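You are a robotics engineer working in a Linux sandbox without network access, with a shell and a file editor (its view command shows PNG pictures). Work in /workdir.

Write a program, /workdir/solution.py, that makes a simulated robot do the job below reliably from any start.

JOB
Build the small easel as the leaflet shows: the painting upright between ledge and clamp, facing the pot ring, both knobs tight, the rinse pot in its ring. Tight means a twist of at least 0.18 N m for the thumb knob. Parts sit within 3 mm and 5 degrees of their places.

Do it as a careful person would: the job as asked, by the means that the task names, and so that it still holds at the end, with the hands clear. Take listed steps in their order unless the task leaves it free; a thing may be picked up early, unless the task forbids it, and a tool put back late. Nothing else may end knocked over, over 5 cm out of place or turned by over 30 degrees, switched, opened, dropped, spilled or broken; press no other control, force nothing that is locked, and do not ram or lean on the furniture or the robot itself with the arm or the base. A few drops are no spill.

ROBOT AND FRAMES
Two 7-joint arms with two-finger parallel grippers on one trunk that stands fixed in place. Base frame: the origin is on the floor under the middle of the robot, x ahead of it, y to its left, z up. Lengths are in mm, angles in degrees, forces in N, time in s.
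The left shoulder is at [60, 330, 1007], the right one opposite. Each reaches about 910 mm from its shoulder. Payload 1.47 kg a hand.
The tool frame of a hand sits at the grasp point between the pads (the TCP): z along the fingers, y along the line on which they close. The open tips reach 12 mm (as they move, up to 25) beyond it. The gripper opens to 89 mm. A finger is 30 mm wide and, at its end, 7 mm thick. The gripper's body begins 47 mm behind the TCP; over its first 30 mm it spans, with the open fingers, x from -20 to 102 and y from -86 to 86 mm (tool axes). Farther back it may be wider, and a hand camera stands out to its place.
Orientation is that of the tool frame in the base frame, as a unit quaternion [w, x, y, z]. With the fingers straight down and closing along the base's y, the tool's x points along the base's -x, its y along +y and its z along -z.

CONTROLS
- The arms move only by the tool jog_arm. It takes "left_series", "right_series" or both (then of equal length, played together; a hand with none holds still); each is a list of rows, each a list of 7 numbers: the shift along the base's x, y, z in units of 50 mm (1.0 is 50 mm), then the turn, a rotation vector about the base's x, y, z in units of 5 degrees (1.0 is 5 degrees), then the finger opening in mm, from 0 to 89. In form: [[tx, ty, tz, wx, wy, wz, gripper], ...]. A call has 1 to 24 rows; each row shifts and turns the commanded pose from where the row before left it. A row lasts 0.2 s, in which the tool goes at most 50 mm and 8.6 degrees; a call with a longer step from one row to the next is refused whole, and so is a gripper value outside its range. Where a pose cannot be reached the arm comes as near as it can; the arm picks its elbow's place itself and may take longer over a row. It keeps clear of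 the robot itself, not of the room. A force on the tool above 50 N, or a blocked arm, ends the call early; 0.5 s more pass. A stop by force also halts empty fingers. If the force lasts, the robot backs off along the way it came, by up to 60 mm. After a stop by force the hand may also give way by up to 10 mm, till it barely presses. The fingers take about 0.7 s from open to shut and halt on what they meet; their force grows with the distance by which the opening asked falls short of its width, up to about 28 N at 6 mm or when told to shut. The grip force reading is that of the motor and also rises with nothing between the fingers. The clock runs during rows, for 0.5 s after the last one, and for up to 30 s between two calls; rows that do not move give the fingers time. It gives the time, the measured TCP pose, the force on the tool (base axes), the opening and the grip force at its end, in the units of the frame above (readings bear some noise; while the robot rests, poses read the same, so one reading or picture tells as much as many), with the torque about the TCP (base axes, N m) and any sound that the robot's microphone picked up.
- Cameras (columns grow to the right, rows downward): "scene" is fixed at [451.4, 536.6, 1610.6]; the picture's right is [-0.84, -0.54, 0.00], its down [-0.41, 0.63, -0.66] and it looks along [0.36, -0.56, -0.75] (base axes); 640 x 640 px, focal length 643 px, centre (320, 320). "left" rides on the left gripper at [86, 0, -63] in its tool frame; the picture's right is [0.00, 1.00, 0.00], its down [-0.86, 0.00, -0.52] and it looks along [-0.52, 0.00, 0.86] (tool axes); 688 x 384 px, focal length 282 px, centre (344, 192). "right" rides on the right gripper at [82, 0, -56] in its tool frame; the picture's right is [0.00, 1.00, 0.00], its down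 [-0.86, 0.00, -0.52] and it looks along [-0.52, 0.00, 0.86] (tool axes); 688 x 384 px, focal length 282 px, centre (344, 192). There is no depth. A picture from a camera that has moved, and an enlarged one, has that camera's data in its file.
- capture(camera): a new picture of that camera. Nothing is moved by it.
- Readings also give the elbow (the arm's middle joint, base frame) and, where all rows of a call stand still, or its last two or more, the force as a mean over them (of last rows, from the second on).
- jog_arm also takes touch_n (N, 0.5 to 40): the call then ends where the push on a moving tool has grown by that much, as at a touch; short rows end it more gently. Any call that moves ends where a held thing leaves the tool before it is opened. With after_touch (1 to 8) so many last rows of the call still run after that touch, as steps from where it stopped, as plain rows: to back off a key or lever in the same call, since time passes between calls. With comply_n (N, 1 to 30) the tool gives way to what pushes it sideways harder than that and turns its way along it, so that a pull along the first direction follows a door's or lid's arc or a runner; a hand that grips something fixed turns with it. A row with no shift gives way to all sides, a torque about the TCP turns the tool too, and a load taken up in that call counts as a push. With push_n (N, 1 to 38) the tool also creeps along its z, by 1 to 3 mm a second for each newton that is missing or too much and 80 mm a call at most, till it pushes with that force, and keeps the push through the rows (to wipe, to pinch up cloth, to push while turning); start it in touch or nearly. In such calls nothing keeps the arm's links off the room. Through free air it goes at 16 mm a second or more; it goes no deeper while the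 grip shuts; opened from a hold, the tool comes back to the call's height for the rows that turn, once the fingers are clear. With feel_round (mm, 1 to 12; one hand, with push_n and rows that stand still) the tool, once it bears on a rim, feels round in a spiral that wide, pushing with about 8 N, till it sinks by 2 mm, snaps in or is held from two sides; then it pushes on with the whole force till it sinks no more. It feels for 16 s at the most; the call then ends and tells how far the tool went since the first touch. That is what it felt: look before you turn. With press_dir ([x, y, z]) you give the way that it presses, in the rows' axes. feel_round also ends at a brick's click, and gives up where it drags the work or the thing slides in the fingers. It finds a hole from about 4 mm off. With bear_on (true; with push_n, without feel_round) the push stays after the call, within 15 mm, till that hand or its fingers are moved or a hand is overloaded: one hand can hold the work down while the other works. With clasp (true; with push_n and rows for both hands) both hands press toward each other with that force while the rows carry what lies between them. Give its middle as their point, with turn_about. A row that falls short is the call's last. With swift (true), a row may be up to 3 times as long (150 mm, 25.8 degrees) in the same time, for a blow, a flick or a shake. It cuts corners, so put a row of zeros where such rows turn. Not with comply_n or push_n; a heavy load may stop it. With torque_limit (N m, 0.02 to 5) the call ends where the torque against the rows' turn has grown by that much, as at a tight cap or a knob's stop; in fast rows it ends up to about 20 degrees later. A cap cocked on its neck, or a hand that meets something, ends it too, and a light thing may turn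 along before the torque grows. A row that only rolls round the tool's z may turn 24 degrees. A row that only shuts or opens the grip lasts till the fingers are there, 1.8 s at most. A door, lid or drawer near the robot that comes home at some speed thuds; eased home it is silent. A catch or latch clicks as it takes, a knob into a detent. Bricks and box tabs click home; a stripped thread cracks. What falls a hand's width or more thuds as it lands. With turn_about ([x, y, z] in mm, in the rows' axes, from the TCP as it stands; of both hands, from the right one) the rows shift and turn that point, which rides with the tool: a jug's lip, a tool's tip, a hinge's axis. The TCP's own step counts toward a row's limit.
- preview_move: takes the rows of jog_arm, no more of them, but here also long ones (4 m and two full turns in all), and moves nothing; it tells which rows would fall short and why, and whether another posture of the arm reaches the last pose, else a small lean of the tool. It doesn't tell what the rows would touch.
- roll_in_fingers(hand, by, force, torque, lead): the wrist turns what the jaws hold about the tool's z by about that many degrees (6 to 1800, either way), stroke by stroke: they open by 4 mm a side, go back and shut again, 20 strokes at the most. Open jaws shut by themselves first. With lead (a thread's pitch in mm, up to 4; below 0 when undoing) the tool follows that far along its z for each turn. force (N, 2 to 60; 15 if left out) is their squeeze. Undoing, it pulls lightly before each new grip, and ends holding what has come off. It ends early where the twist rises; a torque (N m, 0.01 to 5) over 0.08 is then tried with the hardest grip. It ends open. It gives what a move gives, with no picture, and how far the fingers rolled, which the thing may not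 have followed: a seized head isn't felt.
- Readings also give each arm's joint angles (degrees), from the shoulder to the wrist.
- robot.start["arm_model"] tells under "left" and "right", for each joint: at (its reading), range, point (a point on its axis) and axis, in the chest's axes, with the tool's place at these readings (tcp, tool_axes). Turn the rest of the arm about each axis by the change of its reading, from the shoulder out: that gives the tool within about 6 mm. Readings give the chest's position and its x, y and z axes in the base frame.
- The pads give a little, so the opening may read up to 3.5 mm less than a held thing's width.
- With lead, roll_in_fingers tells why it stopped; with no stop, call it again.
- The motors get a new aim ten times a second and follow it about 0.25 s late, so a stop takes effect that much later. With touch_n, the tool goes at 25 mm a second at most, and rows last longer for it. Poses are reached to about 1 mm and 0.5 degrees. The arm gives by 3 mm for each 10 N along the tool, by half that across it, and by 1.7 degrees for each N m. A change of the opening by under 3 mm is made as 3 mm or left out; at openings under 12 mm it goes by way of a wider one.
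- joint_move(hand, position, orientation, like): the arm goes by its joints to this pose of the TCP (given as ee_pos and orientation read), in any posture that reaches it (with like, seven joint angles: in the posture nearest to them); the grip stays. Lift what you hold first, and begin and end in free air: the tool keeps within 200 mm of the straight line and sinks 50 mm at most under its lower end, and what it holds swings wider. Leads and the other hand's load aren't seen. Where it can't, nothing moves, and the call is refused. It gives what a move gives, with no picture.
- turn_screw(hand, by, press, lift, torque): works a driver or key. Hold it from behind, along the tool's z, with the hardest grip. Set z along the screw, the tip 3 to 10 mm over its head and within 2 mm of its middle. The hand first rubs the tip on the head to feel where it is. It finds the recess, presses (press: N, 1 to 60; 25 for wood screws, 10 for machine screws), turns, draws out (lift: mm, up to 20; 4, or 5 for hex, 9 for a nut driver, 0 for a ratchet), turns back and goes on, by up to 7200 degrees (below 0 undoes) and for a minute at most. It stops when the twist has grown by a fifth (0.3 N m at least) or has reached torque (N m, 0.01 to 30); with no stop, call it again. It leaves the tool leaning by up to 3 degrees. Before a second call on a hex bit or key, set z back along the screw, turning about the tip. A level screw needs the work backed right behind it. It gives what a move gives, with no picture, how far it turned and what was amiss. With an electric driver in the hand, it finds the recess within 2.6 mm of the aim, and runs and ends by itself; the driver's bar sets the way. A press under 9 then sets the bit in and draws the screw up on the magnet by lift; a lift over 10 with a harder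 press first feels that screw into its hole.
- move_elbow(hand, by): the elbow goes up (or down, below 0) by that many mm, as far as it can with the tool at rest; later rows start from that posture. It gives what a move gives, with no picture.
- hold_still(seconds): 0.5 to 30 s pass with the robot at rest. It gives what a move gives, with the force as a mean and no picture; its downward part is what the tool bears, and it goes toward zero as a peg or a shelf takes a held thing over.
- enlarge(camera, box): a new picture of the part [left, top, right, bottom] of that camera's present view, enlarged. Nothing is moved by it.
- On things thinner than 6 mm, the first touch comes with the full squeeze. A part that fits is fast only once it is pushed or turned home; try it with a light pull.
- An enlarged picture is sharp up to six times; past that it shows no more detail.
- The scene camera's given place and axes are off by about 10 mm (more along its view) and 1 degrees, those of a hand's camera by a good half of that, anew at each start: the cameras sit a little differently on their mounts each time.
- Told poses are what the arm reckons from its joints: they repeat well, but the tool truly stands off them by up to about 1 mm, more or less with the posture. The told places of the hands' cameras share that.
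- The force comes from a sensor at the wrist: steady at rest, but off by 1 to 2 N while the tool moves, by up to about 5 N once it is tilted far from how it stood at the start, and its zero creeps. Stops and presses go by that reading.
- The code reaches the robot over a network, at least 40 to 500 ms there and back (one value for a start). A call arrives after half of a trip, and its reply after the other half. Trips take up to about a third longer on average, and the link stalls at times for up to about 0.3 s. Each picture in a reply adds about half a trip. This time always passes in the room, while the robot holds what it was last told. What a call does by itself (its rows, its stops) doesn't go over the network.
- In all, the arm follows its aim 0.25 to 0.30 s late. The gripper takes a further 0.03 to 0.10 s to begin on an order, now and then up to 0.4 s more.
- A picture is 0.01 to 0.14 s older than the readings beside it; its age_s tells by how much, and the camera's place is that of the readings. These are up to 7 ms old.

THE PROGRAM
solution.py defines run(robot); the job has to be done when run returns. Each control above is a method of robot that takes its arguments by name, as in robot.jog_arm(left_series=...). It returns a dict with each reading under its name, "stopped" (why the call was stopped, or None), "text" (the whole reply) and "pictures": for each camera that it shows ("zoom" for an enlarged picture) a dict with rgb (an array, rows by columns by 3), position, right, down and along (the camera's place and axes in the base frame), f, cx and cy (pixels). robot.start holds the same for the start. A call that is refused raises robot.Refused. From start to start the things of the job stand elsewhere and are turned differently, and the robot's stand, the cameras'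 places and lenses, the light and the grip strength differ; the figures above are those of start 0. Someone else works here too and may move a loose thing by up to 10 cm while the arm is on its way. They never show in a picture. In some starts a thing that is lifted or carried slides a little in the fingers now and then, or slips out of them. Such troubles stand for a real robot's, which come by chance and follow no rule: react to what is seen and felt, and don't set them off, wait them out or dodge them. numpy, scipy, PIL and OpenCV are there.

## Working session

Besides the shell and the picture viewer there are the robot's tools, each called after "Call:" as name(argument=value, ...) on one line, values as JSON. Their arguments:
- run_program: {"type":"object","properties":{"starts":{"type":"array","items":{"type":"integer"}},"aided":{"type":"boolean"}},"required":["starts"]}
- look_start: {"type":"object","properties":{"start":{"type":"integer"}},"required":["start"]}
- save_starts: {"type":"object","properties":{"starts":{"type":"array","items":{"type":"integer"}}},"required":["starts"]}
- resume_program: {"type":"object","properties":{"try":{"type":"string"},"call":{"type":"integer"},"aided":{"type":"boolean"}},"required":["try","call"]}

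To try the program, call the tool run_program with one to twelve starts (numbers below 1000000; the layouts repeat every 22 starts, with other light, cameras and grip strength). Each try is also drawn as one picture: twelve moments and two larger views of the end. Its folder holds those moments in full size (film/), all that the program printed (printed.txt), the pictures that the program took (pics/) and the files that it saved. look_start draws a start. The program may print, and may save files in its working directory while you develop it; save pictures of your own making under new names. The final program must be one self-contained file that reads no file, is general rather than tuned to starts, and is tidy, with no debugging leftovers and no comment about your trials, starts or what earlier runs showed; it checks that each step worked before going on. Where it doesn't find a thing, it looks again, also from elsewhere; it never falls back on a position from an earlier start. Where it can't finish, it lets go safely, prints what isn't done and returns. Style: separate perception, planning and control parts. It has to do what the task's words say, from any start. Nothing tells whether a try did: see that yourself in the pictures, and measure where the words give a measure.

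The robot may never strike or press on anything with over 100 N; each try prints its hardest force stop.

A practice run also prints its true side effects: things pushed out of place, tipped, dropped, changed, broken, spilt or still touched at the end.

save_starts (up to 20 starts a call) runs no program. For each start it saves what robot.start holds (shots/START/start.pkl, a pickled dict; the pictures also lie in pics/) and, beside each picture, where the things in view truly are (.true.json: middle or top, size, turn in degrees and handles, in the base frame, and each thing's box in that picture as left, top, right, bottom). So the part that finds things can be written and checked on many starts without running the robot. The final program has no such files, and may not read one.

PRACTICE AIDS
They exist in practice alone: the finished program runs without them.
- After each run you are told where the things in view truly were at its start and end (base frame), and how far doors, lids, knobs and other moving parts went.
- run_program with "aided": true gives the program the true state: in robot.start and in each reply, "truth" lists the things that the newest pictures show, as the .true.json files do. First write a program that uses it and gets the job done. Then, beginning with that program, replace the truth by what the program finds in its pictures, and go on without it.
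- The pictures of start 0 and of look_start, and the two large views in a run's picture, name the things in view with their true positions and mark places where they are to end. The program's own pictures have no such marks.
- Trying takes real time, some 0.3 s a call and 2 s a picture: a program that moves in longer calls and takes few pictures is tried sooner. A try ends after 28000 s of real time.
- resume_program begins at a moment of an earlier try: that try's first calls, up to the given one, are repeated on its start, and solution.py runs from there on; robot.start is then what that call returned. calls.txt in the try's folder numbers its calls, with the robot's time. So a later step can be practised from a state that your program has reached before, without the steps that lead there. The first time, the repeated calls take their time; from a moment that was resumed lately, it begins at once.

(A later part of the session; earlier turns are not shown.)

```bash
cd /workdir/dev; cat src/40_planning.py src/45_ways.py
```

```text
# ======================================================================================
# Planning: grasps, postures and free ways
# ======================================================================================
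Grasp = namedtuple("Grasp", "T width cost")             # T: the tool in the part's frame
Route = namedtuple("Route", "poses postures out cost")  # in to a seat, then out by the shift `out`
Move = namedtuple("Move", "arm thing grasp seat pick place cost hook", defaults=[None])
OPEN_TO_PICK, OPEN_TO_LEAVE = 22., 14.      # the fingers open this much beyond a part's width
LIFT = 55.


class Seat:
    """A pose that a part has or is to get, and the way into it as shifts from that pose."""

    def __init__(self, T, way=(Z * LIFT,), on_table=True, straight=False, guided=0.):
        self.T, self.way, self.on_table = T, list(way), on_table
        self.straight = straight    # the tool has to point along the part's axis
        self.guided = guided        # from this height down, the part runs on a mast or in a socket
        self.up = unit(way[-1])

    def turned(self, S):
        return Seat(self.T @ S, self.way, self.on_table, self.straight, self.guided)

    def shifts(self, spacing=45.):
        return spread(self.way + [np.zeros(3)], spacing)


def seat_for(world, kind, number):
    """The seat of a part on the easel as it now stands; there are two each for some kinds."""
    base = world.one("base").T
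    if kind == "pot":
        return Seat(base @ RING, [Z * 40, Z * 20], False)
    if kind == "mast":
        T = (base @ MAST_FRAME @ shift(MAST_X * (1, -1)[number], 0, -17) @ turn(X, -MAST_PLAY)
             @ shift(z=-16.7))
        return Seat(T, [T[:3, 2] * 62, T[:3, 2] * 41], False, guided=15)
    masts = {mast.place: mast.T for mast in world.all("mast") if mast.mounted}
    feet, marks = (np.array([apply(masts[k], Z * z) for k in (0, 1)])
                   for z in (0, max(HEIGHTS[kind], MAST_WOOD)))
    if kind in ("spacer", "knob"):
        feet, marks = feet[[number]], marks[[number]]
    up = unit(marks.mean(0) - feet.mean(0))
    T = frame(feet.mean(0) + up * HEIGHTS[kind], base[:3, 1], up)
    if kind == "painting":
        return Seat(T @ shift(y=-18), [up * 35 - T[:3, 1] * 25, up * 15], False)
    clear = MAST_TIP + 6 - HEIGHTS[kind]
    return Seat(T, [up * (clear + 16), up * clear], False, kind == "knob",
                MAST_WOOD - 13 - HEIGHTS[kind])


def entry_of(thing, seat):
    """The point to look at when a part is about to go into its seat."""
    middle = apply(seat.T, thing.shape.middle) + seat.way[-1]
    return middle - seat.up * dict(mast=130, painting=50).get(thing.kind, 15)


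def spread(points, spacing):
    """Points along a broken line, its corners included."""
    return np.array([points[0]] + [a + (b - a) * t for a, b in zip(points, points[1:]) for t in
                                   np.linspace(0, 1, int(norm(b - a) / spacing) + 2)[1:]])


def padded(balls):
    """Balls with a margin that grows with their size: the fingers are known best."""
    return balls + np.clip(balls[..., 3:] * .3, 1.5, 12) * [0, 0, 0, 1]


def strain(q):
    """How awkward postures are."""
    beyond = np.maximum(0, np.maximum(EASY_LOW - q, q - EASY_HIGH))
    across = np.maximum(0, q[..., 0] - 55) * (q[..., 1] > -10)     # the elbow is before the chest
    return ((beyond / 13) ** 2).sum(-1) + (across / 20) ** 2 + (q[..., 2] / 90) ** 2 + (q[..., 4] / 200) ** 2


def stretch_cost(arm, T):
    """A quick guess at the strain of tool poses, from the wrist's distance alone."""
    axis = T[..., :3, 2]
    v = arm.shoulder - T[..., :3, 3] + (LINKS[5, 2] + LINKS[6, 2]) * axis
    far = np.hypot((v * axis).sum(-1), norm(np.cross(v, axis), axis=-1) + LINKS[5, 0])
    cost = (np.maximum(far - 600, 0) / 25) ** 2 + (np.maximum(330 - far, 0) / 40) ** 2
    return np.where(far < 646, cost, np.inf)


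def grasps_of(shape, arm, grips=None):
    """The ways to hold a part, rated by how much of the pads bears and how far from its middle."""
    grasps = []
    for axis, width, points in grips or shape.grips:
        tip = finger_tip(width)
        around = frame((0, 0, 0), Z if abs(axis[2]) < .9 else X, axis)
        aims = [around[:3, :3] @ heading(angle) for angle in np.arange(0, 360, 7.5)]
        T = np.array([frame((0, 0, 0), side * axis, aim) for aim in aims for side in (-1, 1)])
        T = np.concatenate([moved(T, point - (tip - depth) * T[:, :3, 2])
                            for point in points for depth in (-11, -8, -4, 0, 4, 8, 13)])
        pads = np.array([(x, 0, tip - z, 0) for x in np.arange(-14, 15, 2)
                         for z in np.arange(1, 32, 2)], float)
        spots = carried(T, pads)[..., :3]
        bears = box_distances(spots, shape.boxes).min(-1) < 0
        count = np.maximum(bears.sum(1), 1)
        lever = norm((spots * bears[..., None]).sum(1) / count[:, None] - shape.middle, axis=1)
        aside = (pads[:, 0] * bears).sum(1) / count
        cost = (1 + (lever / 70) ** 2) * 100 / count + (aside / 8) ** 2
        body = arm.hand_balls(width)
        free = clearance(carried(T, padded(body[body[:, 2] < tip - 45])), shape.boxes) > 0
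        grasps += [Grasp(T[k], width, cost[k]) for k in np.flatnonzero(free & (count >= 28))]
    return grasps


class Planner:
    """Works out where the arms can go in the world as it is believed to be."""

    def __init__(self, world):
        self.world = world
        self.known_grasps = {}
        self.refused = {hand: [] for hand in HANDS}     # moves, as pairs of postures
        self.chance = np.random.default_rng(0)

    def grasps(self, thing):
        if thing.kind not in self.known_grasps:
            self.known_grasps[thing.kind] = grasps_of(thing.shape, self.world.arms["left"])
        return self.known_grasps[thing.kind]

    def barred(self, arm, q):
        """Which of the postures q (..., 7) the robot has refused to take time and again."""
        goals = np.reshape([goal for _, goal in self.refused[arm.name]], (-1, 7))
        return (np.abs(q[..., None, :] - goals).max(-1) < 10).sum(-1) > 2

    def ways_out(self, seat, T):
        """Shifts by which open hands at the poses T might leave a seat."""
        up = np.broadcast_to(seat.up, T[..., :3, 2].shape)
        if seat.on_table:
            return [up * LIFT]
        back = -T[..., :3, 2]
        aside = back - up * (back * up).sum(-1, keepdims=True)
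        return [back * 60, unit(unit(aside) + .5 * up) * 65]

    def rate_hands(self, arm, thing, seat, grasps):
        """For each grasp, a guess at the cost of the hand at a seat, and its best way out."""
        others = self.world.boxes(without=[thing])
        everything = others + thing.boxes(seat.T)
        T = seat.T @ np.array([grasp.T for grasp in grasps])
        widths = np.array([grasp.width for grasp in grasps])
        shifts = seat.shifts(25.)
        cost = stretch_cost(arm, moved(T[:, None], shifts[[0, -1]])).max(1)
        cost[T[:, 2, 2] > .3] = np.inf
        if seat.straight:   # turned so that the wrist has half a turn of screwing before it
            away = unit(seat.T[:3, 3] - arm.shoulder)
            cost[(T[:, :3, 2] @ seat.T[:3, 2] > -.999) | (T[:, :3, 1] @ away < .5)] = np.inf
        outs = np.zeros((len(T), 3))
        for width in set(widths):
            shut = padded(arm.hand_balls(width))
            opened = padded(arm.hand_balls(width + (OPEN_TO_PICK if seat.on_table else OPEN_TO_LEAVE)))
            left = np.flatnonzero(np.isfinite(cost) & (widths == width))
            room = np.full(len(T), 99.)
            for balls, v, boxes in [(shut, shifts[-1], others), (opened, shifts[-1], everything)] + [
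                    (shut, v, others) for v in shifts[:-1]]:
                if len(left):
                    room[left] = np.minimum(room[left], clearance(carried(moved(T[left], v), balls), boxes))
                    cost[left[room[left] < 0]] = np.inf
                    left = left[room[left] >= 0]
            best = np.full(len(left), -np.inf)
            for out in self.ways_out(seat, T[left]) if len(left) else []:
                gaps = [clearance(carried(moved(T[left], out * t), opened), everything)
                        for t in (.2, .45, .7, 1)]
                usable = (np.min(gaps, 0) >= 0) & np.isfinite(stretch_cost(arm, moved(T[left], out)))
                better = usable & (gaps[-1] > best)
                best[better], outs[left[better]] = gaps[-1][better], out[better]
            cost[left] += np.where(best > 4, .5 / (1 + room[left]), np.inf)
        return cost, outs

    def chain(self, arm, poses, near=None):
        """The best postures along tool poses, and their cost; None where there are none."""
        def worth(q):
            return strain(q) + (0 if near is None else (np.abs(q - near).max(-1) / 160) ** 2)
        q = arm.inverse(poses[0])
        q = q[~self.barred(arm, q)]
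        q = q[np.argsort(worth(q))[:60:5]]
        if not len(q):
            return None
        chains, fine = [], np.ones(len(q), bool)
        for T in poses:
            q, arrived = arm.follow(q, T)
            fine &= arrived & ((q > JOINT_LOW + 4) & (q < JOINT_HIGH - 4)).all(1) & (q[:, 3] > 27)
            if not fine.any():
                return None
            chains.append(q)
        chains = np.stack(chains, 1)[fine]
        room = clearance(padded(arm.link_balls(chains))[..., 3:, :], self.world.boxes()).min(1)
        cost = worth(chains[:, 0]) / 2 + strain(chains).max(1) / 2 + 8 / (4 + np.maximum(room, 0))
        cost[(room < 0) | (chains[:, 0, 3] > 150) | (chains[:, 0, 5] > 120)] = np.inf
        return (chains[cost.argmin()], cost.min()) if np.isfinite(cost.min()) else None

    def route(self, arm, seat, G, out, near=None):
        """The postures for going into a seat, with the tool at G in the part's frame, and out."""
        poses = moved(seat.T @ G, np.vstack([seat.shifts(), out / 2, out]))
        found = self.chain(arm, poses, near)
        return found and Route(poses, found[0], out, found[1])

    def options(self, arm, thing, seat, grasps):
        """Every (cost, grasp, way out) that suits the hand at a seat, best first."""
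        cost, outs = self.rate_hands(arm, thing, seat, grasps)
        return sorted(((cost[k] + grasps[k].cost, grasps[k], outs[k])
                       for k in np.flatnonzero(np.isfinite(cost))), key=lambda option: option[0])

    def direct_move(self, thing, seat, origin=None, grasps=None, turns=None, enough=8):
        """The best way to bring a part into a seat with one grasp, or None."""
        origin, pairs = origin or Seat(thing.T), []
        for arm in self.world.arms.values():
            picks = self.options(arm, thing, origin, grasps or self.grasps(thing))[:400]
            for S in (turns or thing.shape.same) if picks else []:
                goal = seat.turned(S)
                cost, outs = self.rate_hands(arm, thing, goal, [pick[1] for pick in picks])
                pairs += [(picks[k][0] + cost[k], arm, picks[k][1], goal, picks[k][2], outs[k])
                          for k in np.flatnonzero(np.isfinite(cost))]
        moves, tried = [], []
        for guess, arm, grasp, goal, up, out in sorted(pairs, key=lambda pair: pair[0]):
            ends = np.r_[(origin.T @ grasp.T)[:3, :3].ravel(), (goal.T @ grasp.T)[:3, :3].ravel(),
                         grasp.T[:3, 3] / 150, arm.sense]
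            if tried and norm(np.array(tried) - ends, axis=1).min() < .2:
                continue
            tried.append(ends)
            pick = self.route(arm, origin, grasp.T, up)
            place = pick and self.route(arm, goal, grasp.T, out, near=pick.postures[-1])
            if place:
                moves.append(Move(arm, thing, grasp, goal, pick, place, guess + pick.cost + place.cost))
            if len(moves) >= enough or len(tried) >= 60:
                break
        return min(moves, key=lambda move: move.cost, default=None)

    def adjusting(self, thing, seat):
        """The move that takes hold of a mounted part and sets it right in its seat, or None."""
        lifted = [seat.up * 3]
        return self.direct_move(thing, Seat(seat.T, lifted, False, seat.straight),
                                Seat(thing.T, lifted, False), turns=[np.eye(4)])

    def nudging(self, spot, way, slants):
        """An arm and its route for touching a spot with its shut fingers, or None.

        The tip moves along `way`, and the tool slants from that by one of the given angles.
        """
        side, boxes, options = frame((0, 0, 0), Z, way), self.world.boxes(), []
        T = np.array([side @ turn(heading(azimuth), slant) @ turn(Z, roll) for slant in slants
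                      for azimuth in range(0, 360 if slant else 1, 30) for roll in range(0, 360, 15)])
        T = T[T[:, 2, 2] < 0]
        for arm in self.world.arms.values():
            balls = arm.hand_balls(0)
            tips = carried(T, balls[balls[:, 3] < 4])
            tips = tips[..., :3] + tips[..., 3:] * way
            ahead = tips @ way
            leading = (ahead > ahead.max(1, keepdims=True) - .1)[..., None]
            on = moved(T, spot - (tips * leading).sum(1) / leading.sum(1))
            poses = moved(on[:, None], np.outer((-35, 0), way))
            room = clearance(carried(poses, padded(balls[balls[:, 3] > 4])), boxes).min(1)
            cost = stretch_cost(arm, poses).max(1) + 6 / np.maximum(room, 1e-3)
            for k in np.argsort(cost)[:30]:
                found = cost[k] < 20 and self.chain(arm, poses[k], near=arm.q)
                if found:
                    options.append((arm, Route(poses[k], found[0], -35 * way, cost[k] + found[1])))
        return min(options, key=lambda option: option[1].cost, default=None)

    def placing(self, arm, seat):
        """The move that brings what an arm holds into a seat, or None."""
        grasp = Grasp(inv(arm.in_hand), arm.gap, 0.)
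        for cost, _, out in self.options(arm, arm.held, seat, [grasp]):
            place = self.route(arm, seat, grasp.T, out, near=arm.q)
            return place and Move(arm, arm.held, grasp, seat, None, place, cost + place.cost)
        return None

    def spare_places(self, thing, most=30):
        """Poses on free parts of the table, those in easy reach of both arms first."""
        shape, boxes = thing.shape, self.world.boxes(without=[thing])[1:]
        spots = grid((self.world.table_edge + 50, -520), (800, 340), 20)
        reach = np.max([norm(spots - arm.shoulder, axis=1) for arm in self.world.arms.values()], 0)
        rests = shape.rests[ANY_WAY if shape.rest_like(thing.T) and thing.kind != "painting" else USUAL_WAY]
        places = []
        for spot in spots[np.argsort(reach)]:
            T = (pose(spot) @ turn(Z, self.chance.uniform(0, 360))
                 @ rests[self.chance.integers(len(rests)) * (len(places) % 2)])
            balls = carried(T, shape.balls)
            if (balls[:, 0].min() > self.world.table_edge + 25 and clearance(balls, boxes) > 30
                    and all(sum(apart(T, other)) > 50 for other in places)):
                places.append(T)
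                if len(places) == most:
                    break
        return places

    def relay(self, thing, seat):
        """A move to a place on the table from which a part can be brought into its seat, or None."""
        def uprightness(T):
            return max((T @ S)[2, :3] @ thing.shape.rests[0][2, :3] for S in thing.shape.same)
        righting = None
        for T in self.spare_places(thing):
            first = self.direct_move(thing, Seat(T), enough=3)
            if first and self.direct_move(thing, seat, Seat(T), enough=1):
                return first
            if first and uprightness(T) > uprightness(thing.T) + .5:
                righting = righting or first
        return righting

    def putting_down(self, arm):
        """A move that sets down what an arm holds on a free part of the table, or None."""
        places = self.spare_places(arm.held, 120)
        for drop, T, S in itertools.product((0, 5, 12), places, arm.held.shape.same):
            move = self.placing(arm, Seat(moved(T @ S, Z * drop)))
            if move:
                return move._replace(seat=Seat(T @ S))
        return None

    def towing(self, base):
        """A move that drags the base by its ring toward the robot, or None."""
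        boxes = self.world.boxes(without=[base])[1:]
        grasps = grasps_of(base.shape, self.world.arms["left"], RING_GRIPS)
        goals = [moved(base.T, (-60, y, 0)) for y in (0, 10, -10, 20, -20)]
        goal = max(goals, key=lambda T: min(clearance(carried(T, base.shape.balls), boxes), 15))
        return self.direct_move(base, Seat(goal), grasps=grasps)

    def hook(self, move, front, tilt):
        """The route on which the far finger tips the painting forward into a move's grasp."""
        arm, T, G = move.arm, move.thing.T, move.grasp.T
        others, best = self.world.boxes(without=[move.thing]), None
        dip = 130 - apply(G, [(x, 0, finger_tip(50)) for x in (-16, 16)])[:, 2].min()
        corner = shift(0, -front * 8.5, 130)
        for pitch, gap in itertools.product(tilt + np.arange(0, 36, 6), (44, 56, 68, 80)):
            start = (T @ corner @ turn(X, -front * pitch) @ inv(corner)
                     @ moved(G, (0, front * (gap / 2 - 11), dip - 17)))
            poses = [moved(start, Z * z) for z in (LIFT, 25, 10)]
            poses = np.array(poses + [blend(start, move.pick.poses[-3], t) for t in np.linspace(0, 1, 5)]
                             + list(move.pick.poses[-2:]))
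            hand = carried(poses, arm.hand_balls(gap))
            if clearance(hand[:4], move.thing.boxes()).min() > 1.5 and clearance(hand, others).min() > 10:
                found = self.chain(arm, poses, near=move.pick.postures[0])
                if found and (not best or found[1] + pitch / 30 + gap / 60 < best[0].cost):
                    best = Route(poses, found[0], move.pick.out, found[1] + pitch / 30 + gap / 60), gap
        return best

    def tilting_move(self, painting, seat):
        """The move for a painting that is out of reach till it is tipped forward with its stand."""
        to_robot = self.world.arms["right"].shoulder - painting.middle
        front = np.sign(to_robot @ painting.T[:3, 1])
        pivot, moves = shift(0, front * 35, -STAND_FOOT), []
        for tilt in range(6, 33, 4):
            T = painting.T @ pivot @ turn(X, -front * tilt) @ inv(pivot)
            move = self.direct_move(painting, seat, Seat(T, [T[:3, 2] * LIFT]), enough=4)
            hook = move and self.hook(move, front, tilt)
            if hook:
                cost = move.cost - move.pick.cost + hook[0].cost + tilt / 8
                moves.append(move._replace(pick=hook[0], hook=hook[1], cost=cost))
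        return min(moves, key=lambda move: move.cost, default=None)

    def next_move(self, things, seat):
        """The best move that brings one of the things into the seat, or else nearer to that."""
        for plan in (self.direct_move, self.tilting_move, self.relay):
            moves = [plan(thing, seat) for thing in things
                     if plan != self.tilting_move or thing.kind == "painting"]
            if any(moves):
                return min(filter(None, moves), key=lambda move: move.cost)
        raise Trouble(f"the {things[0].kind} cannot be reached")

    def room(self, arm, q):
        """The least gap that an arm and its load have in the postures q (n, 7)."""
        hand = carried(arm.forward(q)[0], arm.load_balls())
        balls = np.concatenate([arm.link_balls(q)[:, 3:], hand], 1)
        other = self.world.arms[OTHER[arm.name]].balls()
        return np.minimum(clearance(balls, self.world.boxes()),
                          gap_between(balls[:, balls[0, :, 3] > 7], other[other[:, 3] > 7]) - 15)

    def via_postures(self, arm, ends, extra):
        """Postures to pass through: above and behind both ends, and some chosen by chance."""
        found = []
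        for q in ends:
            T = arm.forward(q)[0]
            inward = unit((arm.shoulder - T[:3, 3]) * [1, 1, 0])
            for v in (Z, Z + inward, inward + Z / 3, -T[:3, 2]):
                at = np.array([q])
                for distance in (40, 80, 130, 190, 260):
                    at, arrived = arm.follow(at, moved(T, unit(v) * distance))
                    if not arrived[0]:
                        break
                    found.append(at[0])
            found += [q + np.array([0, -lift, 0, bend, 0, wrist, 0])
                      for lift in (15, 30, 45) for bend in (-10, 15) for wrist in (0, lift - bend)]
        mix = self.chance.uniform(0, 1, (extra, 1)) + self.chance.normal(0, .25, (extra, 7))
        found += list(ends[0] + (ends[1] - ends[0]) * mix + self.chance.normal(0, 16, (extra, 7))
                      + [0, -8, 0, 0, 0, 0, 0])
        A, B = arm.forward(np.array(ends))[0]
        for t in self.chance.uniform(0, 1, extra):
            aside = self.chance.uniform((-200, -200, 0), (100, 200, 0))
            q = arm.inverse(moved(blend(A, B, t), aside + Z * self.chance.exponential(90)))
            found += list(q[np.argsort(norm(q - ends[0] - (ends[1] - ends[0]) * t, axis=1))[:1]])
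        q = np.array(found)
        q = q[((q > JOINT_LOW + 5) & (q < JOINT_HIGH - 5)).all(1) & (q[:, 5] < 118)
              & (q[:, 3] > 32) & (q[:, 3] < 150) & ~self.barred(arm, q)]
        return q[self.room(arm, q) > 15]

    def leg_cost(self, arm, a, b, margin):
        """What a straight move in the joints costs beyond its length; infinite if it is not free."""
        for spacing in (9, 1.5):
            t = np.linspace(0, 1, int(np.abs(b - a).max() / spacing) + 3)[:, None]
            q = a + (b - a) * t
            T = arm.forward(q)[0]
            p, room = T[:, :3, 3], self.room(arm, q)
            wanted = np.minimum(margin, np.minimum(room[0] - 2 + .15 * norm(p - p[0], axis=1),
                                                   room[-1] - 2 + .15 * norm(p - p[-1], axis=1)))
            if ((room < wanted).any() or p[:, 2].min() < min(p[0, 2], p[-1, 2]) - 40
                    or norm(p - p[0] - (p[-1] - p[0]) * t, axis=1).max() > 180):
                return np.inf
        cost = 2 * max(0, 30 - np.percentile(room, 30))
        if arm.held:    # should it slip, it is to land on the table, and from no great height
            load = (T @ arm.in_hand @ np.r_[arm.held.shape.middle, 1])[:, :3]
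            cost += 2 * max(0, self.world.table_edge + 35 - load[:, 0].min())
            cost += .3 * max(0, load[:, 2].max() - max(load[0, 2], load[-1, 2]))
            if arm.held.kind == "pot":
                cost += 300 * max(0, .9 - (T @ arm.in_hand)[:, 2, 2].min())
        return cost

    def way(self, arm, goal):
        """Postures that lead from where the arm is to the goal by free straight moves, or None."""
        for extra, margin in ((20, 22), (60, 18), (160, 12)):
            q = np.vstack([arm.q, goal, self.via_postures(arm, [arm.q, goal], extra)])
            weights = 45 + norm((q[:, None] - q) * [1, 1, .8, .8, .5, .5, .3], axis=-1)
            for a, b in self.refused[arm.name]:
                weights[np.ix_(np.abs(q - a).max(1) < 12, np.abs(q - b).max(1) < 12)] = np.inf
            checked = np.eye(len(q), dtype=bool)
            while True:
                spent = (checked.sum() - len(q)) / (2 * (250 + 5 * extra))
                guessed = np.where(checked, weights, weights * (1 + 3 * spent) if spent < 1 else np.inf)
                before = dijkstra(np.where(np.isfinite(guessed), guessed, 0), indices=0,
                                  return_predecessors=True)[1]
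                if before[1] < 0:
                    break
                nodes = [1]
                while nodes[0]:
                    nodes.insert(0, before[nodes[0]])
                legs = [(i, j) for i, j in zip(nodes, nodes[1:]) if not checked[i, j]]
                if not legs:
                    return q[nodes[1:]]
                for i, j in legs:
                    weights[i, j] = weights[j, i] = weights[i, j] + self.leg_cost(arm, q[i], q[j], margin)
                    checked[i, j] = checked[j, i] = True
        return None

    def escape(self, arm):
        """The shift that best takes a hand away from what is close round it, or None if it is free."""
        boxes, balls, back = self.world.boxes(), arm.load_balls(), -arm.T[:3, 2]
        if clearance(carried(arm.T, balls), boxes) > 15:
            return None

        def worth(v):
            poses = moved(arm.T, np.outer((.2, .45, .7, 1), v))
            gaps = clearance(carried(poses, balls), boxes)
            return gaps[-1] + 10 * np.minimum(gaps, 0).sum() - min(stretch_cost(arm, poses[-1]), 200)
        return max(60 * unit([back, back + Z, Z, unit(back * [1, 1, 0]) + Z / 2]), key=worth)

    def aiming(self, arm, target, toward, distance, roll=0., dip=20.):
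        """The tool pose whose camera sees the target from that side, `dip` off the tool's axis."""
        z = -unit(toward)
        up = Z if abs(z[2]) < .97 else unit((target - arm.shoulder) * [1, 1, 0])
        R = (frame((0, 0, 0), np.cross(z, up), z) @ turn(Z, roll) @ turn(Y, dip))[:3, :3]
        return pose(target - z * distance - R @ arm.lens[:3, 3], R)

    def route_balls(self, arm, route, gap=FULL_GAP):
        """Balls that cover an arm all along a route."""
        balls = np.concatenate([arm.link_balls(route.postures),
                                carried(route.poses, arm.hand_balls(gap))], 1).reshape(-1, 4)
        return balls[balls[:, 3] > 7]

    def lookout(self, arm, target, worth, distances=(300,), avoid=None, elevations=(20, 35, 50, 70)):
        """The best posture from which the arm's camera sees the target.

        `worth` rates a camera pose; the arm keeps off the balls `avoid`.
        """
        poses = np.array([self.aiming(arm, target, heading(azimuth) + Z * np.tan(np.radians(elevation)),
                                      distance, roll, dip)
                          for azimuth in range(0, 360, 20) for elevation in elevations
                          for distance in distances
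                          for roll, dip in ((0, 25), (-50, 25), (50, 25), (0, 10))])
        cost, hand = stretch_cost(arm, poses), arm.load_balls()
        poses, cost = poses[cost < 2], cost[cost < 2]
        balls = carried(poses, hand[hand[:, 3] > 7])
        free = clearance(balls, self.world.boxes()) > 40
        if avoid is not None:
            free &= gap_between(balls, avoid) > 45
        rated = sorted(((c / 2 - worth(T @ arm.lens), k) for k, (T, c) in enumerate(zip(poses, cost))
                        if free[k]))
        best = (np.inf, None)
        for guess, k in rated[:60]:
            if guess > best[0] - .2:
                break
            found = self.chain(arm, [poses[k]], near=arm.q)
            if found and guess + found[1] / 2 < best[0]:
                links = arm.link_balls(found[0][0])
                if avoid is None or gap_between(links, avoid) > 35:
                    best = (guess + found[1] / 2, found[0][0])
        return best[1]

    def watching(self, move):
        """The posture in which the other arm best sees a move's end and is out of its way; or None."""
        arm, seat = move.arm, move.seat
        target, T = entry_of(move.thing, seat), move.place.poses[0]
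        hand = np.vstack([carried(T, arm.hand_balls(move.grasp.width)),
                          arm.link_balls(move.place.postures[0])])
        boxes = self.world.solids(without=[move.thing])
        points = target + np.array(list(itertools.product((-25, 0, 25), repeat=3)))
        own = unit(apply(T @ arm.lens, (0, 0, 0)) - target)

        def worth(C):
            v = unit(C[:3, 3] - target)
            return (4 * (1 - hidden(points, C[:3, 3], boxes, hand).mean())
                    + 1.5 * norm(np.cross(v, own)) - 1.5 * abs(v[2] - .45))
        avoid = np.vstack([self.route_balls(arm, move.place), arm.balls()]
                          + ([self.route_balls(arm, move.pick)] if move.pick else [])
                          + ([np.r_[apply(T, Z * -95), 115]] if seat.straight else []))
        return self.lookout(self.world.arms[OTHER[arm.name]], target, worth, (280, 350), avoid)

    def working_places(self, base):
        """Free places for the base, best first, from which both arms reach all along the masts."""
        others = [thing for thing in self.world.things if thing is not base]
        boxes = [b for thing in others for b in thing.boxes()]
        handles = np.array([np.r_[thing.middle, 8 if thing.shape.radius > 60 else 20]
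                            for thing in others if not thing.mounted])
        rim = apply(shift(z=8), [(x, y, 0) for x in np.linspace(-120, 120, 25) for y in (-92, 92)]
                    + [(x, y, 0) for x in (-120, -60, 0, 60, 120) for y in np.linspace(-92, 92, 19)])
        rated = []
        for x, y, yaw in itertools.product(range(575, 636, 10), range(-140, -39, 6), range(0, 31, 5)):
            T = shift(x, y, TABLE_Z) @ turn(Z, yaw)
            edge = apply(T, rim)
            room = box_distances(edge, boxes).min()
            elbow_room = (box_distances(handles[:, :3], base.boxes(T)).min(1) - handles[:, 3]).min()
            overhang = self.world.table_edge - edge[:, 0].min()
            far_knob = T @ MAST_FRAME @ shift(MAST_X, 4, MAST_TIP + 25) @ turn(X, 179)
            cost = (3 * min(stretch_cost(arm, far_knob) for arm in self.world.arms.values())
                    + ((x - 600) / 15) ** 2 + ((y + 75) / 25) ** 2 + ((yaw - 23) / 8) ** 2
                    + (max(0, 16 - room) / 4) ** 2 + (max(0, 36 - elbow_room) / 5) ** 2
                    + (max(0, overhang - 10) / 12) ** 2)
            if room > 6 and np.isfinite(cost):
                rated.append((cost, T))
        return [T for _, T in sorted(rated, key=lambda place: place[0])]
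```

```bash
cd /workdir/runs; for r in 014_start* 018_start* 021_start25; do echo "== $r"; awk '/== mount pot/{f=1} f' $r/log.txt | grep -E "next_move|0.0, 0.0, 0.0, 0.0, 0.0, 0.0, 0.0\]|!!" | cut -c1-200 | head -8; done; grep -E "^(#|!!|==|END|  REF)" 021_start25/log.txt | cut -c1-210 | awk '/== mount pot/{f=1} f'
```

```text
== 014_start0
== 014_start1
== 014_start13
# next_move left [761.4 247.2 765.3] cost 0.8 table True hook None toolz [0.38, -0.03, -0.92] -> [0.38, -0.06, -0.92] cpu 7.3
!! Trouble: the pot is not where it was
# next_move left [761.1 247.  764.9] cost 0.8 table True hook None toolz [0.38, 0.06, -0.92] -> [0.38, -0.07, -0.92] cpu 7.0
!! Trouble: the pot is not where it was
# next_move left [761.7 246.8 765. ] cost 0.8 table True hook None toolz [0.38, -0.07, -0.92] -> [0.38, -0.07, -0.92] cpu 7.7
!! Trouble: the pot is not where it was
# next_move right [760.5 246.5 764.9] cost 6.1 table False hook None toolz [0.63, 0.6, -0.5] -> [0.04, 0.86, -0.5] cpu 0.8
!! Trouble: the pot is not where it was
== 014_start7
# next_move left [785.2 289.8 765. ] cost 0.8 table True hook None toolz [0.38, -0.06, -0.92] -> [0.38, -0.04, -0.92] cpu 7.2
!! Trouble: the pot is not where it was
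# next_move left [785.2 289.2 765.1] cost 0.8 table True hook None toolz [0.37, 0.08, -0.92] -> [0.37, -0.11, -0.92] cpu 7.9
!! Trouble: the pot is not where it was
# next_move left [785.1 289.8 765. ] cost 0.8 table True hook None toolz [0.37, 0.08, -0.92] -> [0.38, -0.0, -0.92] cpu 6.4
!! Trouble: the pot is not where it was
!! Trouble: no pot is to be seen
# next_move left [785.3 289.4 764.9] cost 0.8 table True hook None toolz [0.38, -0.05, -0.92] -> [0.38, -0.07, -0.92] cpu 7.9
== 018_start1
== 018_start12
# next_move left [773.3 286.1 765.1] cost 0.9 table True hook None toolz [0.38, -0.02, -0.92] -> [0.38, 0.04, -0.92] cpu 5.3
  354 jog_a l (1, [0.0, 0.0, 0.0, 0.0, 0.0, 0.0, 0.0])   t=908 p [768.1, 285.9, 786.4] F [0.0, -0.3, 3.2] g 44.9  
# next_move right [532.  40. 765.] cost 1.4 table False hook None toolz [0.38, 0.04, -0.92] -> [0.13, 0.36, -0.93] cpu 2.1
  371 jog_a r (1, [0.0, 0.0, 0.0, 0.0, 0.0, 0.0, 0.0])   t=942 p [529.2, 39.2, 786.0] F [0.2, 0.0, -0.8] g 44.9  
!! Trouble: no free way for the left arm
  412 jog_a l (1, [0.0, 0.0, 0.0, 0.0, 0.0, 0.0, 0.0])   t=1016 p [492.2, -105.8, 959.1] F [-0.4, 0.5, 1.3] g 10.4  
!! Not done: spacer, clamp
== 018_start3
== 018_start5
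# next_move left [769.  273.7 764.7] cost 0.9 table True hook None toolz [0.38, -0.05, -0.92] -> [0.38, 0.04, -0.92] cpu 5.3
  358 jog_a l (1, [0.0, 0.0, 0.0, 0.0, 0.0, 0.0, 0.0])   t=910 p [765.2, 274.7, 785.2] F [0.2, -0.2, -1.6] g 46.8  
# next_move right [532.  40. 765.] cost 1.5 table False hook None toolz [0.38, 0.04, -0.92] -> [0.1, 0.37, -0.93] cpu 2.0
  376 jog_a r (1, [0.0, 0.0, 0.0, 0.0, 0.0, 0.0, 0.0])   t=944 p [529.3, 37.6, 786.0] F [-0.6, 0.6, 0.3] g 46.8  
!! Not done: painting, clamp
== 021_start25
# next_move left [739.4 277.2 764.9] cost 0.8 table True hook None toolz [0.13, 0.02, -0.99] -> [0.13, -0.0, -0.99] cpu 6.9
  376 jog_a l (1, [0.0, 0.0, 0.0, 0.0, 0.0, 0.0, 0.0])   t=891 p [737.2, 276.8, 786.3] F [0.2, 0.1, 1.3] g 44.9  
# next_move right [532.  40. 765.] cost 1.7 table False hook None toolz [0.38, -0.01, -0.92] -> [0.13, 0.35, -0.93] cpu 2.8
  393 jog_a r (1, [0.0, 0.0, 0.0, 0.0, 0.0, 0.0, 0.0])   t=925 p [530.3, 40.5, 785.0] F [-0.2, 0.5, 0.9] g 44.9  
!! Trouble: no free way for the right arm 
!! Trouble: no free way for the right arm 
!! Trouble: no free way for the right arm 
# next_move right [532.  40. 765.] cost 1.9 table False hook None toolz [0.35, -0.15, -0.92] -> [0.13, 0.35, -0.93] cpu 2.3
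== mount pot 0 call 368 t=872
# next_move left [739.4 277.2 764.9] cost 0.8 table True hook None toolz [0.13, 0.02, -0.99] -> [0.13, -0.0, -0.99] cpu 6.9
# before_pick pot [739.2 276.8 765. ] err [ 0.2 -0.2 -0. ] yaw 8.9/-63.0 tilt 0.0/0 cpu 0.7
# between_fingers True pot:0.74/85 cpu 0.0
# lower height 0.3 lateral [0.7 0.1] cpu 0.0
== mount pot 0 call 382 t=902
# next_move right [532.  40. 765.] cost 1.7 table False hook None toolz [0.38, -0.01, -0.92] -> [0.13, 0.35, -0.93] cpu 2.8
# before_pick pot [533.6  40.4 765.1] err [1.6 0.4 0.1] yaw -1.7/-74.0 tilt 0.0/0 cpu 0.7
# between_fingers True pot:0.65/87 cpu 0.0
  REFUSED joint_move [ 17.3  22.3  -5.2  80.   31.3  44.3 102.5] [ 742.6 -112.  1112.6] it found no way there; nothing moved
  REFUSED joint_move [ 17.3   7.3  -5.2 105.   31.3  44.3 102.5] [ 643.1 -141.1 1052.1] it found no way there; nothing moved
  REFUSED joint_move [10.5 35.4 -8.4 82.1 45.8 36.1 78.4] [ 796.8 -226.2  960.6] it found no way there; nothing moved
  REFUSED joint_move [ 36.5  41.1 -30.8  81.3  47.8   2.5  93.5] [ 846.3 -193.  1051.6] it found no way there; nothing moved
  REFUSED joint_move [ 14.9  22.3  -0.3  84.9  59.9  15.8 102.1] [ 794.1 -142.8 1157.8] it found no way there; nothing moved
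  REFUSED joint_move [  5.4  14.3  -3.   82.4  67.   32.3 126. ] [ 773.2 -233.5 1259. ] it found no way there; nothing moved
  REFUSED joint_move [ -6.9  17.   12.   80.7 109.4  20.2  57.2] [ 798.2 -274.1 1276.9] it found no way there; nothing moved
  REFUSED joint_move [11.8 47.   0.9 64.5 57.8 19.5 61.4] [ 873.9 -142.2 1016.4] it found no way there; nothing moved
  REFUSED joint_move [34.5 22.  13.5 83.  90.8 15.7 96. ] [ 591.7  209.4 1184.4] it found no way there; nothing moved
  REFUSED joint_move [10.  23.2 -7.  90.9 30.5 26.  71.9] [ 784.1 -263.  1051.8] it found no way there; nothing moved
  REFUSED joint_move [ 24.8  18.6 -17.5  97.   30.8  25.9 115.6] [ 749.6 -205.7 1055.8] it found no way there; nothing moved
  REFUSED joint_move [ 21.9  31.9   8.1  76.8  27.7  22.5 102.8] [ 745.4   52.9 1093.1] it found no way there; nothing moved
  REFUSED joint_move [ 17.3  22.3  -5.2  80.   31.3  44.3 102.5] [ 742.6 -112.  1112.6] it found no way there; nothing moved
  REFUSED joint_move [ 17.3  37.3  -5.2  90.   31.3  44.3 102.5] [ 691.4 -128.4  841.4] it found no way there; nothing moved
  REFUSED joint_move [ 22.9  12.9 -17.8 112.3  40.8  29.4 115. ] [ 677.4 -236.2  971.7] it found no way there; nothing moved
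  REFUSED joint_move [ 17.3  37.3  -5.2  90.   31.3  44.3 102.5] [ 691.4 -128.4  841.4] it found no way there; nothing moved
!! Trouble: no free way for the right arm 
== recover pot 0 call 400 t=948
== find_missing None call 400 t=948
# find_missing [] cpu 0.0
== mount pot 0 call 400 t=948
  REFUSED joint_move [ 24.2  17.7 -39.2  92.2  92.1  43.2  64.9] [ 771.  -349.6 1173.2] it found no way there; nothing moved
  REFUSED joint_move [ 28.2  25.  -29.3  85.   68.3  67.4  38.1] [ 700.9 -113.9 1072.2] it found no way there; nothing moved
  REFUSED joint_move [ 27.5   2.1  -7.6  94.9 114.4  52.   56. ] [ 606.8   12.1 1367.5] it found no way there; nothing moved
  REFUSED joint_move [ 18.1  30.7 -33.6 122.7 131.4  63.3  31.9] [ 685.8 -351.6  867.6] it found no way there; nothing moved
  REFUSED joint_move [ 63.4  77.3 -78.7  43.9  62.  111.4 -30. ] [534.8  43.1 839.6] it found no way there; nothing moved
  REFUSED joint_move [ 69.   56.5 -60.2  63.5  62.3  90.1   0. ] [532.3 129.8 911.4] it found no way there; nothing moved
  REFUSED joint_move [ 74.3  41.3 -41.8  73.6  58.   54.1  32.5] [522.9 249.8 996.7] it found no way there; nothing moved
  REFUSED joint_move [ 75.   46.1 -58.6  78.8  60.2  79.9   2.5] [524.8 117.4 933.4] it found no way there; nothing moved
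  REFUSED joint_move [ 63.4  62.3 -78.7  33.9  62.  111.4 -30. ] [ 526.3  111.9 1012.6] it found no way there; nothing moved
  REFUSED joint_move [ 78.6  27.  -46.2  70.6  45.2  56.2  52.5] [ 513.9  220.6 1177.9] it found no way there; nothing moved
  REFUSED joint_move [ 63.4  47.3 -78.7  33.9  62.  111.4 -30. ] [ 516.5   92.2 1168.8] it found no way there; nothing moved
  REFUSED joint_move [ 73.   47.2 -49.4  62.8  55.8  79.7  20. ] [485.1 218.9 980.2] it found no way there; nothing moved
  REFUSED joint_move [ 61.8  65.9 -65.9  45.4  59.1  99.4 -18. ] [560.7 100.3 902.3] it found no way there; nothing moved
  REFUSED joint_move [ 73.4  40.8 -35.   77.   60.1  33.7  42.5] [ 554.1  269.1 1004.4] it found no way there; nothing moved
  REFUSED joint_move [ 66.8  49.6 -43.1  58.7  59.   66.8  30. ] [544.1 246.9 988.8] it found no way there; nothing moved
  REFUSED joint_move [ 73.8  57.8 -72.7  68.9  60.5 100.8 -15. ] [517.9  59.8 924.7] it found no way there; nothing moved
!! Trouble: no free way for the right arm 
== recover pot 0 call 403 t=960
== find_missing None call 403 t=960
# find_missing [] cpu 0.0
== mount pot 0 call 403 t=960
  REFUSED joint_move [ 55.2  65.2 -43.5  45.1  33.6 102.  -15. ] [535.2  42.7 839.6] it found no way there; nothing moved
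  REFUSED joint_move [ 62.6  56.2 -46.8  60.5  31.4  98.7 -18.1] [512.9  25.2 867.9] it found no way there; nothing moved
  REFUSED joint_move [ 55.2  50.2 -43.5  35.1  33.6 102.  -15. ] [ 547.   100.  1051.2] it found no way there; nothing moved
  REFUSED joint_move [ 58.4  52.5 -37.1  46.6  51.   80.4  30. ] [537.2 220.8 988.1] it found no way there; nothing moved
  REFUSED joint_move [ 59.6  42.1 -25.8  65.6  47.6  49.2  42.5] [ 578.   242.9 1012.5] it found no way there; nothing moved
  REFUSED joint_move [ 59.1  39.  -26.5  71.1  52.8  32.3  50. ] [ 640.2  212.2 1057.3] it found no way there; nothing moved
  REFUSED joint_move [ 57.4  28.1 -26.7  87.2  43.3  57.1  22.5] [545.9 123.5 976.5] it found no way there; nothing moved
  REFUSED joint_move [ 55.2  35.2 -43.5  35.1  33.6 102.  -15. ] [ 528.2   72.9 1213. ] it found no way there; nothing moved
  REFUSED joint_move [ 56.8  53.3 -58.2  43.8  54.7  93.7   1.8] [ 598.1   99.6 1027.8] it found no way there; nothing moved
  REFUSED joint_move [ 60.    7.6 -19.8 113.   56.4  14.3  37.5] [ 560.3   85.2 1062.9] it found no way there; nothing moved
  REFUSED joint_move [ 64.2  39.5 -41.4  80.3  44.4  76.1   5. ] [524.5  84.3 913.6] it found no way there; nothing moved
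  REFUSED joint_move [ 60.3  25.4 -28.2  92.7  55.7  37.4  30. ] [ 594.5  131.  1015.1] it found no way there; nothing moved
  REFUSED joint_move [ 55.4  30.7 -25.7  80.3  49.9  45.5  35. ] [ 612.2  150.4 1037.5] it found no way there; nothing moved
  REFUSED joint_move [ 66.3  33.  -33.2  71.   43.7  30.5  67.5] [ 621.2  215.3 1154.5] it found no way there; nothing moved
  REFUSED joint_move [ 59.6  41.  -44.1  64.9  39.3  94.4   2.5] [527.9  55.2 984.4] it found no way there; nothing moved
  REFUSED joint_move [ 68.3  47.8 -33.9  64.6  50.6  19.4  72.5] [ 631.7  275.  1069.3] it found no way there; nothing moved
!! Trouble: no free way for the right arm 
== recover pot 0 call 404 t=971
== find_missing None call 404 t=971
# find_missing [] cpu 0.0
== mount pot 0 call 404 t=971
  REFUSED joint_move [35.9 38.7 -6.9 65.6 31.6 66.6 12.5] [608.9 111.4 985.2] it found no way there; nothing moved
  REFUSED joint_move [ 44.8  42.7  -3.8  73.4  -7.1  84.6 -24. ] [503.8  20.3 852.3] it found no way there; nothing moved
  REFUSED joint_move [ 42.2  48.7 -10.1  53.8  39.8  53.   30. ] [643.1 204.4 996.9] it found no way there; nothing moved
  REFUSED joint_move [52.8 22.4 -8.5 98.7 45.4 30.5 25. ] [517.5 184.1 982. ] it found no way there; nothing moved
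  REFUSED joint_move [32.4 50.3 -4.6 37.2 27.4 83.8 17.5] [ 622.9  115.1 1034.3] it found no way there; nothing moved
  REFUSED joint_move [ 44.1  54.1  -3.8  55.7  -6.7  90.7 -25. ] [533.6  43.8 839.6] it found no way there; nothing moved
  REFUSED joint_move [ 48.3  39.2  -7.7  79.4 -15.5  57.9  -8.1] [584.8  71.5 876.1] it found no way there; nothing moved
# lower height 0.5 lateral [-0.4 -0.3] cpu 0.0
# next_move right [532.  40. 765.] cost 1.9 table False hook None toolz [0.35, -0.15, -0.92] -> [0.13, 0.35, -0.93] cpu 2.3
!! Trouble: the pot is not where it was 
== recover pot 0 call 418 t=1006
# find_on_easel pot 0 None cpu 1.4
== find_missing None call 426 t=1022
# find_missing [] cpu 4.9
== mount pot 0 call 435 t=1034
# next_move right [532.1  41.9 765.2] cost 1.7 table False hook None toolz [0.07, -0.25, -0.97] -> [-0.01, 0.25, -0.97] cpu 2.5
# before_pick pot [533.3  42.  765.4] err [ 0.3 -1.   0.4] yaw 14.9/175.0 tilt 0.0/0 cpu 0.7
# between_fingers True pot:0.52/86 cpu 0.0
  REFUSED joint_move [ 9.3 28.6  6.1 66.6 11.9 57.6 95. ] [ 744.4 -120.7 1107.3] it found no way there; nothing moved
# before_placing pot [ 692.7 -125.5  821.3] err [-0.3  0.5  0.3] yaw -177.5/-17.0 tilt 1.8/1 | bas:0.81/331 cla:0.99/93 led:0.95/221 pai:0.81/100 mas:0.98/47 rai:0.89/80 mas:0.97/29 spa:0.81/60 kno:0.55/52 spa:
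# lower height 0.1 lateral [-0.5 -0.1] cpu 0.0
# work_down 0.08099930219611906 cpu 0.0
# after_placing True pot [ 692.8 -123.2  781.7] err [-0.2  0.8  0.7] yaw 25.1/-16.0 tilt 0.3/0 | bas:0.88/324 cla:0.97/93 led:0.94/217 pai:0.74/89 mas:1.00/35 rai:0.92/80 mas:0.96/26 spa:0.70/49 kno:0.63/52 spa
# inspect [] | bas:0.91/240 cla:0.92/303 led:0.97/335 pai:0.83/187 mas:0.89/99 rai:0.90/207 mas:0.90/96 spa:0.81/60 kno:0.71/109 spa:0.91/64 kno:0.76/112 pot:0.90/35 | cla[ 0.6  0.4  0.2 -3.2 -0.4  0.4] pai[ 0.
#    clamp [585.6 -59.3 967.5] err [ 0.6 -1.3  1.5] yaw 25.3/25.0 tilt 14.0/11 painting [594.7 -80.3 901.6] err [-0.3 -1.3  0.6] yaw 24.8/25.0 tilt 10.6/79 cpu 1.3
== mount mast 0 call 466 t=1082
== mount mast 1 call 466 t=1082
== mount spacer 0 call 466 t=1082
== mount spacer 1 call 466 t=1082
== mount ledge 0 call 466 t=1082
== mount painting 0 call 466 t=1082
== mount clamp 0 call 466 t=1082
== mount rail 0 call 466 t=1082
== mount knob 0 call 466 t=1082
== mount knob 1 call 466 t=1082
== mount pot 0 call 466 t=1082
# inspect [] | bas:0.89/220 cla:0.93/318 led:0.90/309 pai:0.80/172 mas:0.95/56 rai:0.85/251 mas:0.97/75 spa:0.66/48 kno:0.70/160 spa:0.64/63 kno:0.72/155 pot:0.77/98 | cla[ 0.7 -0.   0.1 -2.5 -0.2  0. ] pai[ 0.
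#    clamp [585.1 -59.1 967.3] err [ 0.1 -1.1  1.3] yaw 25.3/25.0 tilt 13.4/11 painting [594.  -79.6 901.4] err [-1.  -0.6  0.4] yaw 25.5/25.0 tilt 11.5/79 cpu 1.9
!! The easel is built. 
END t=1103 cpu 160 mem 608
```

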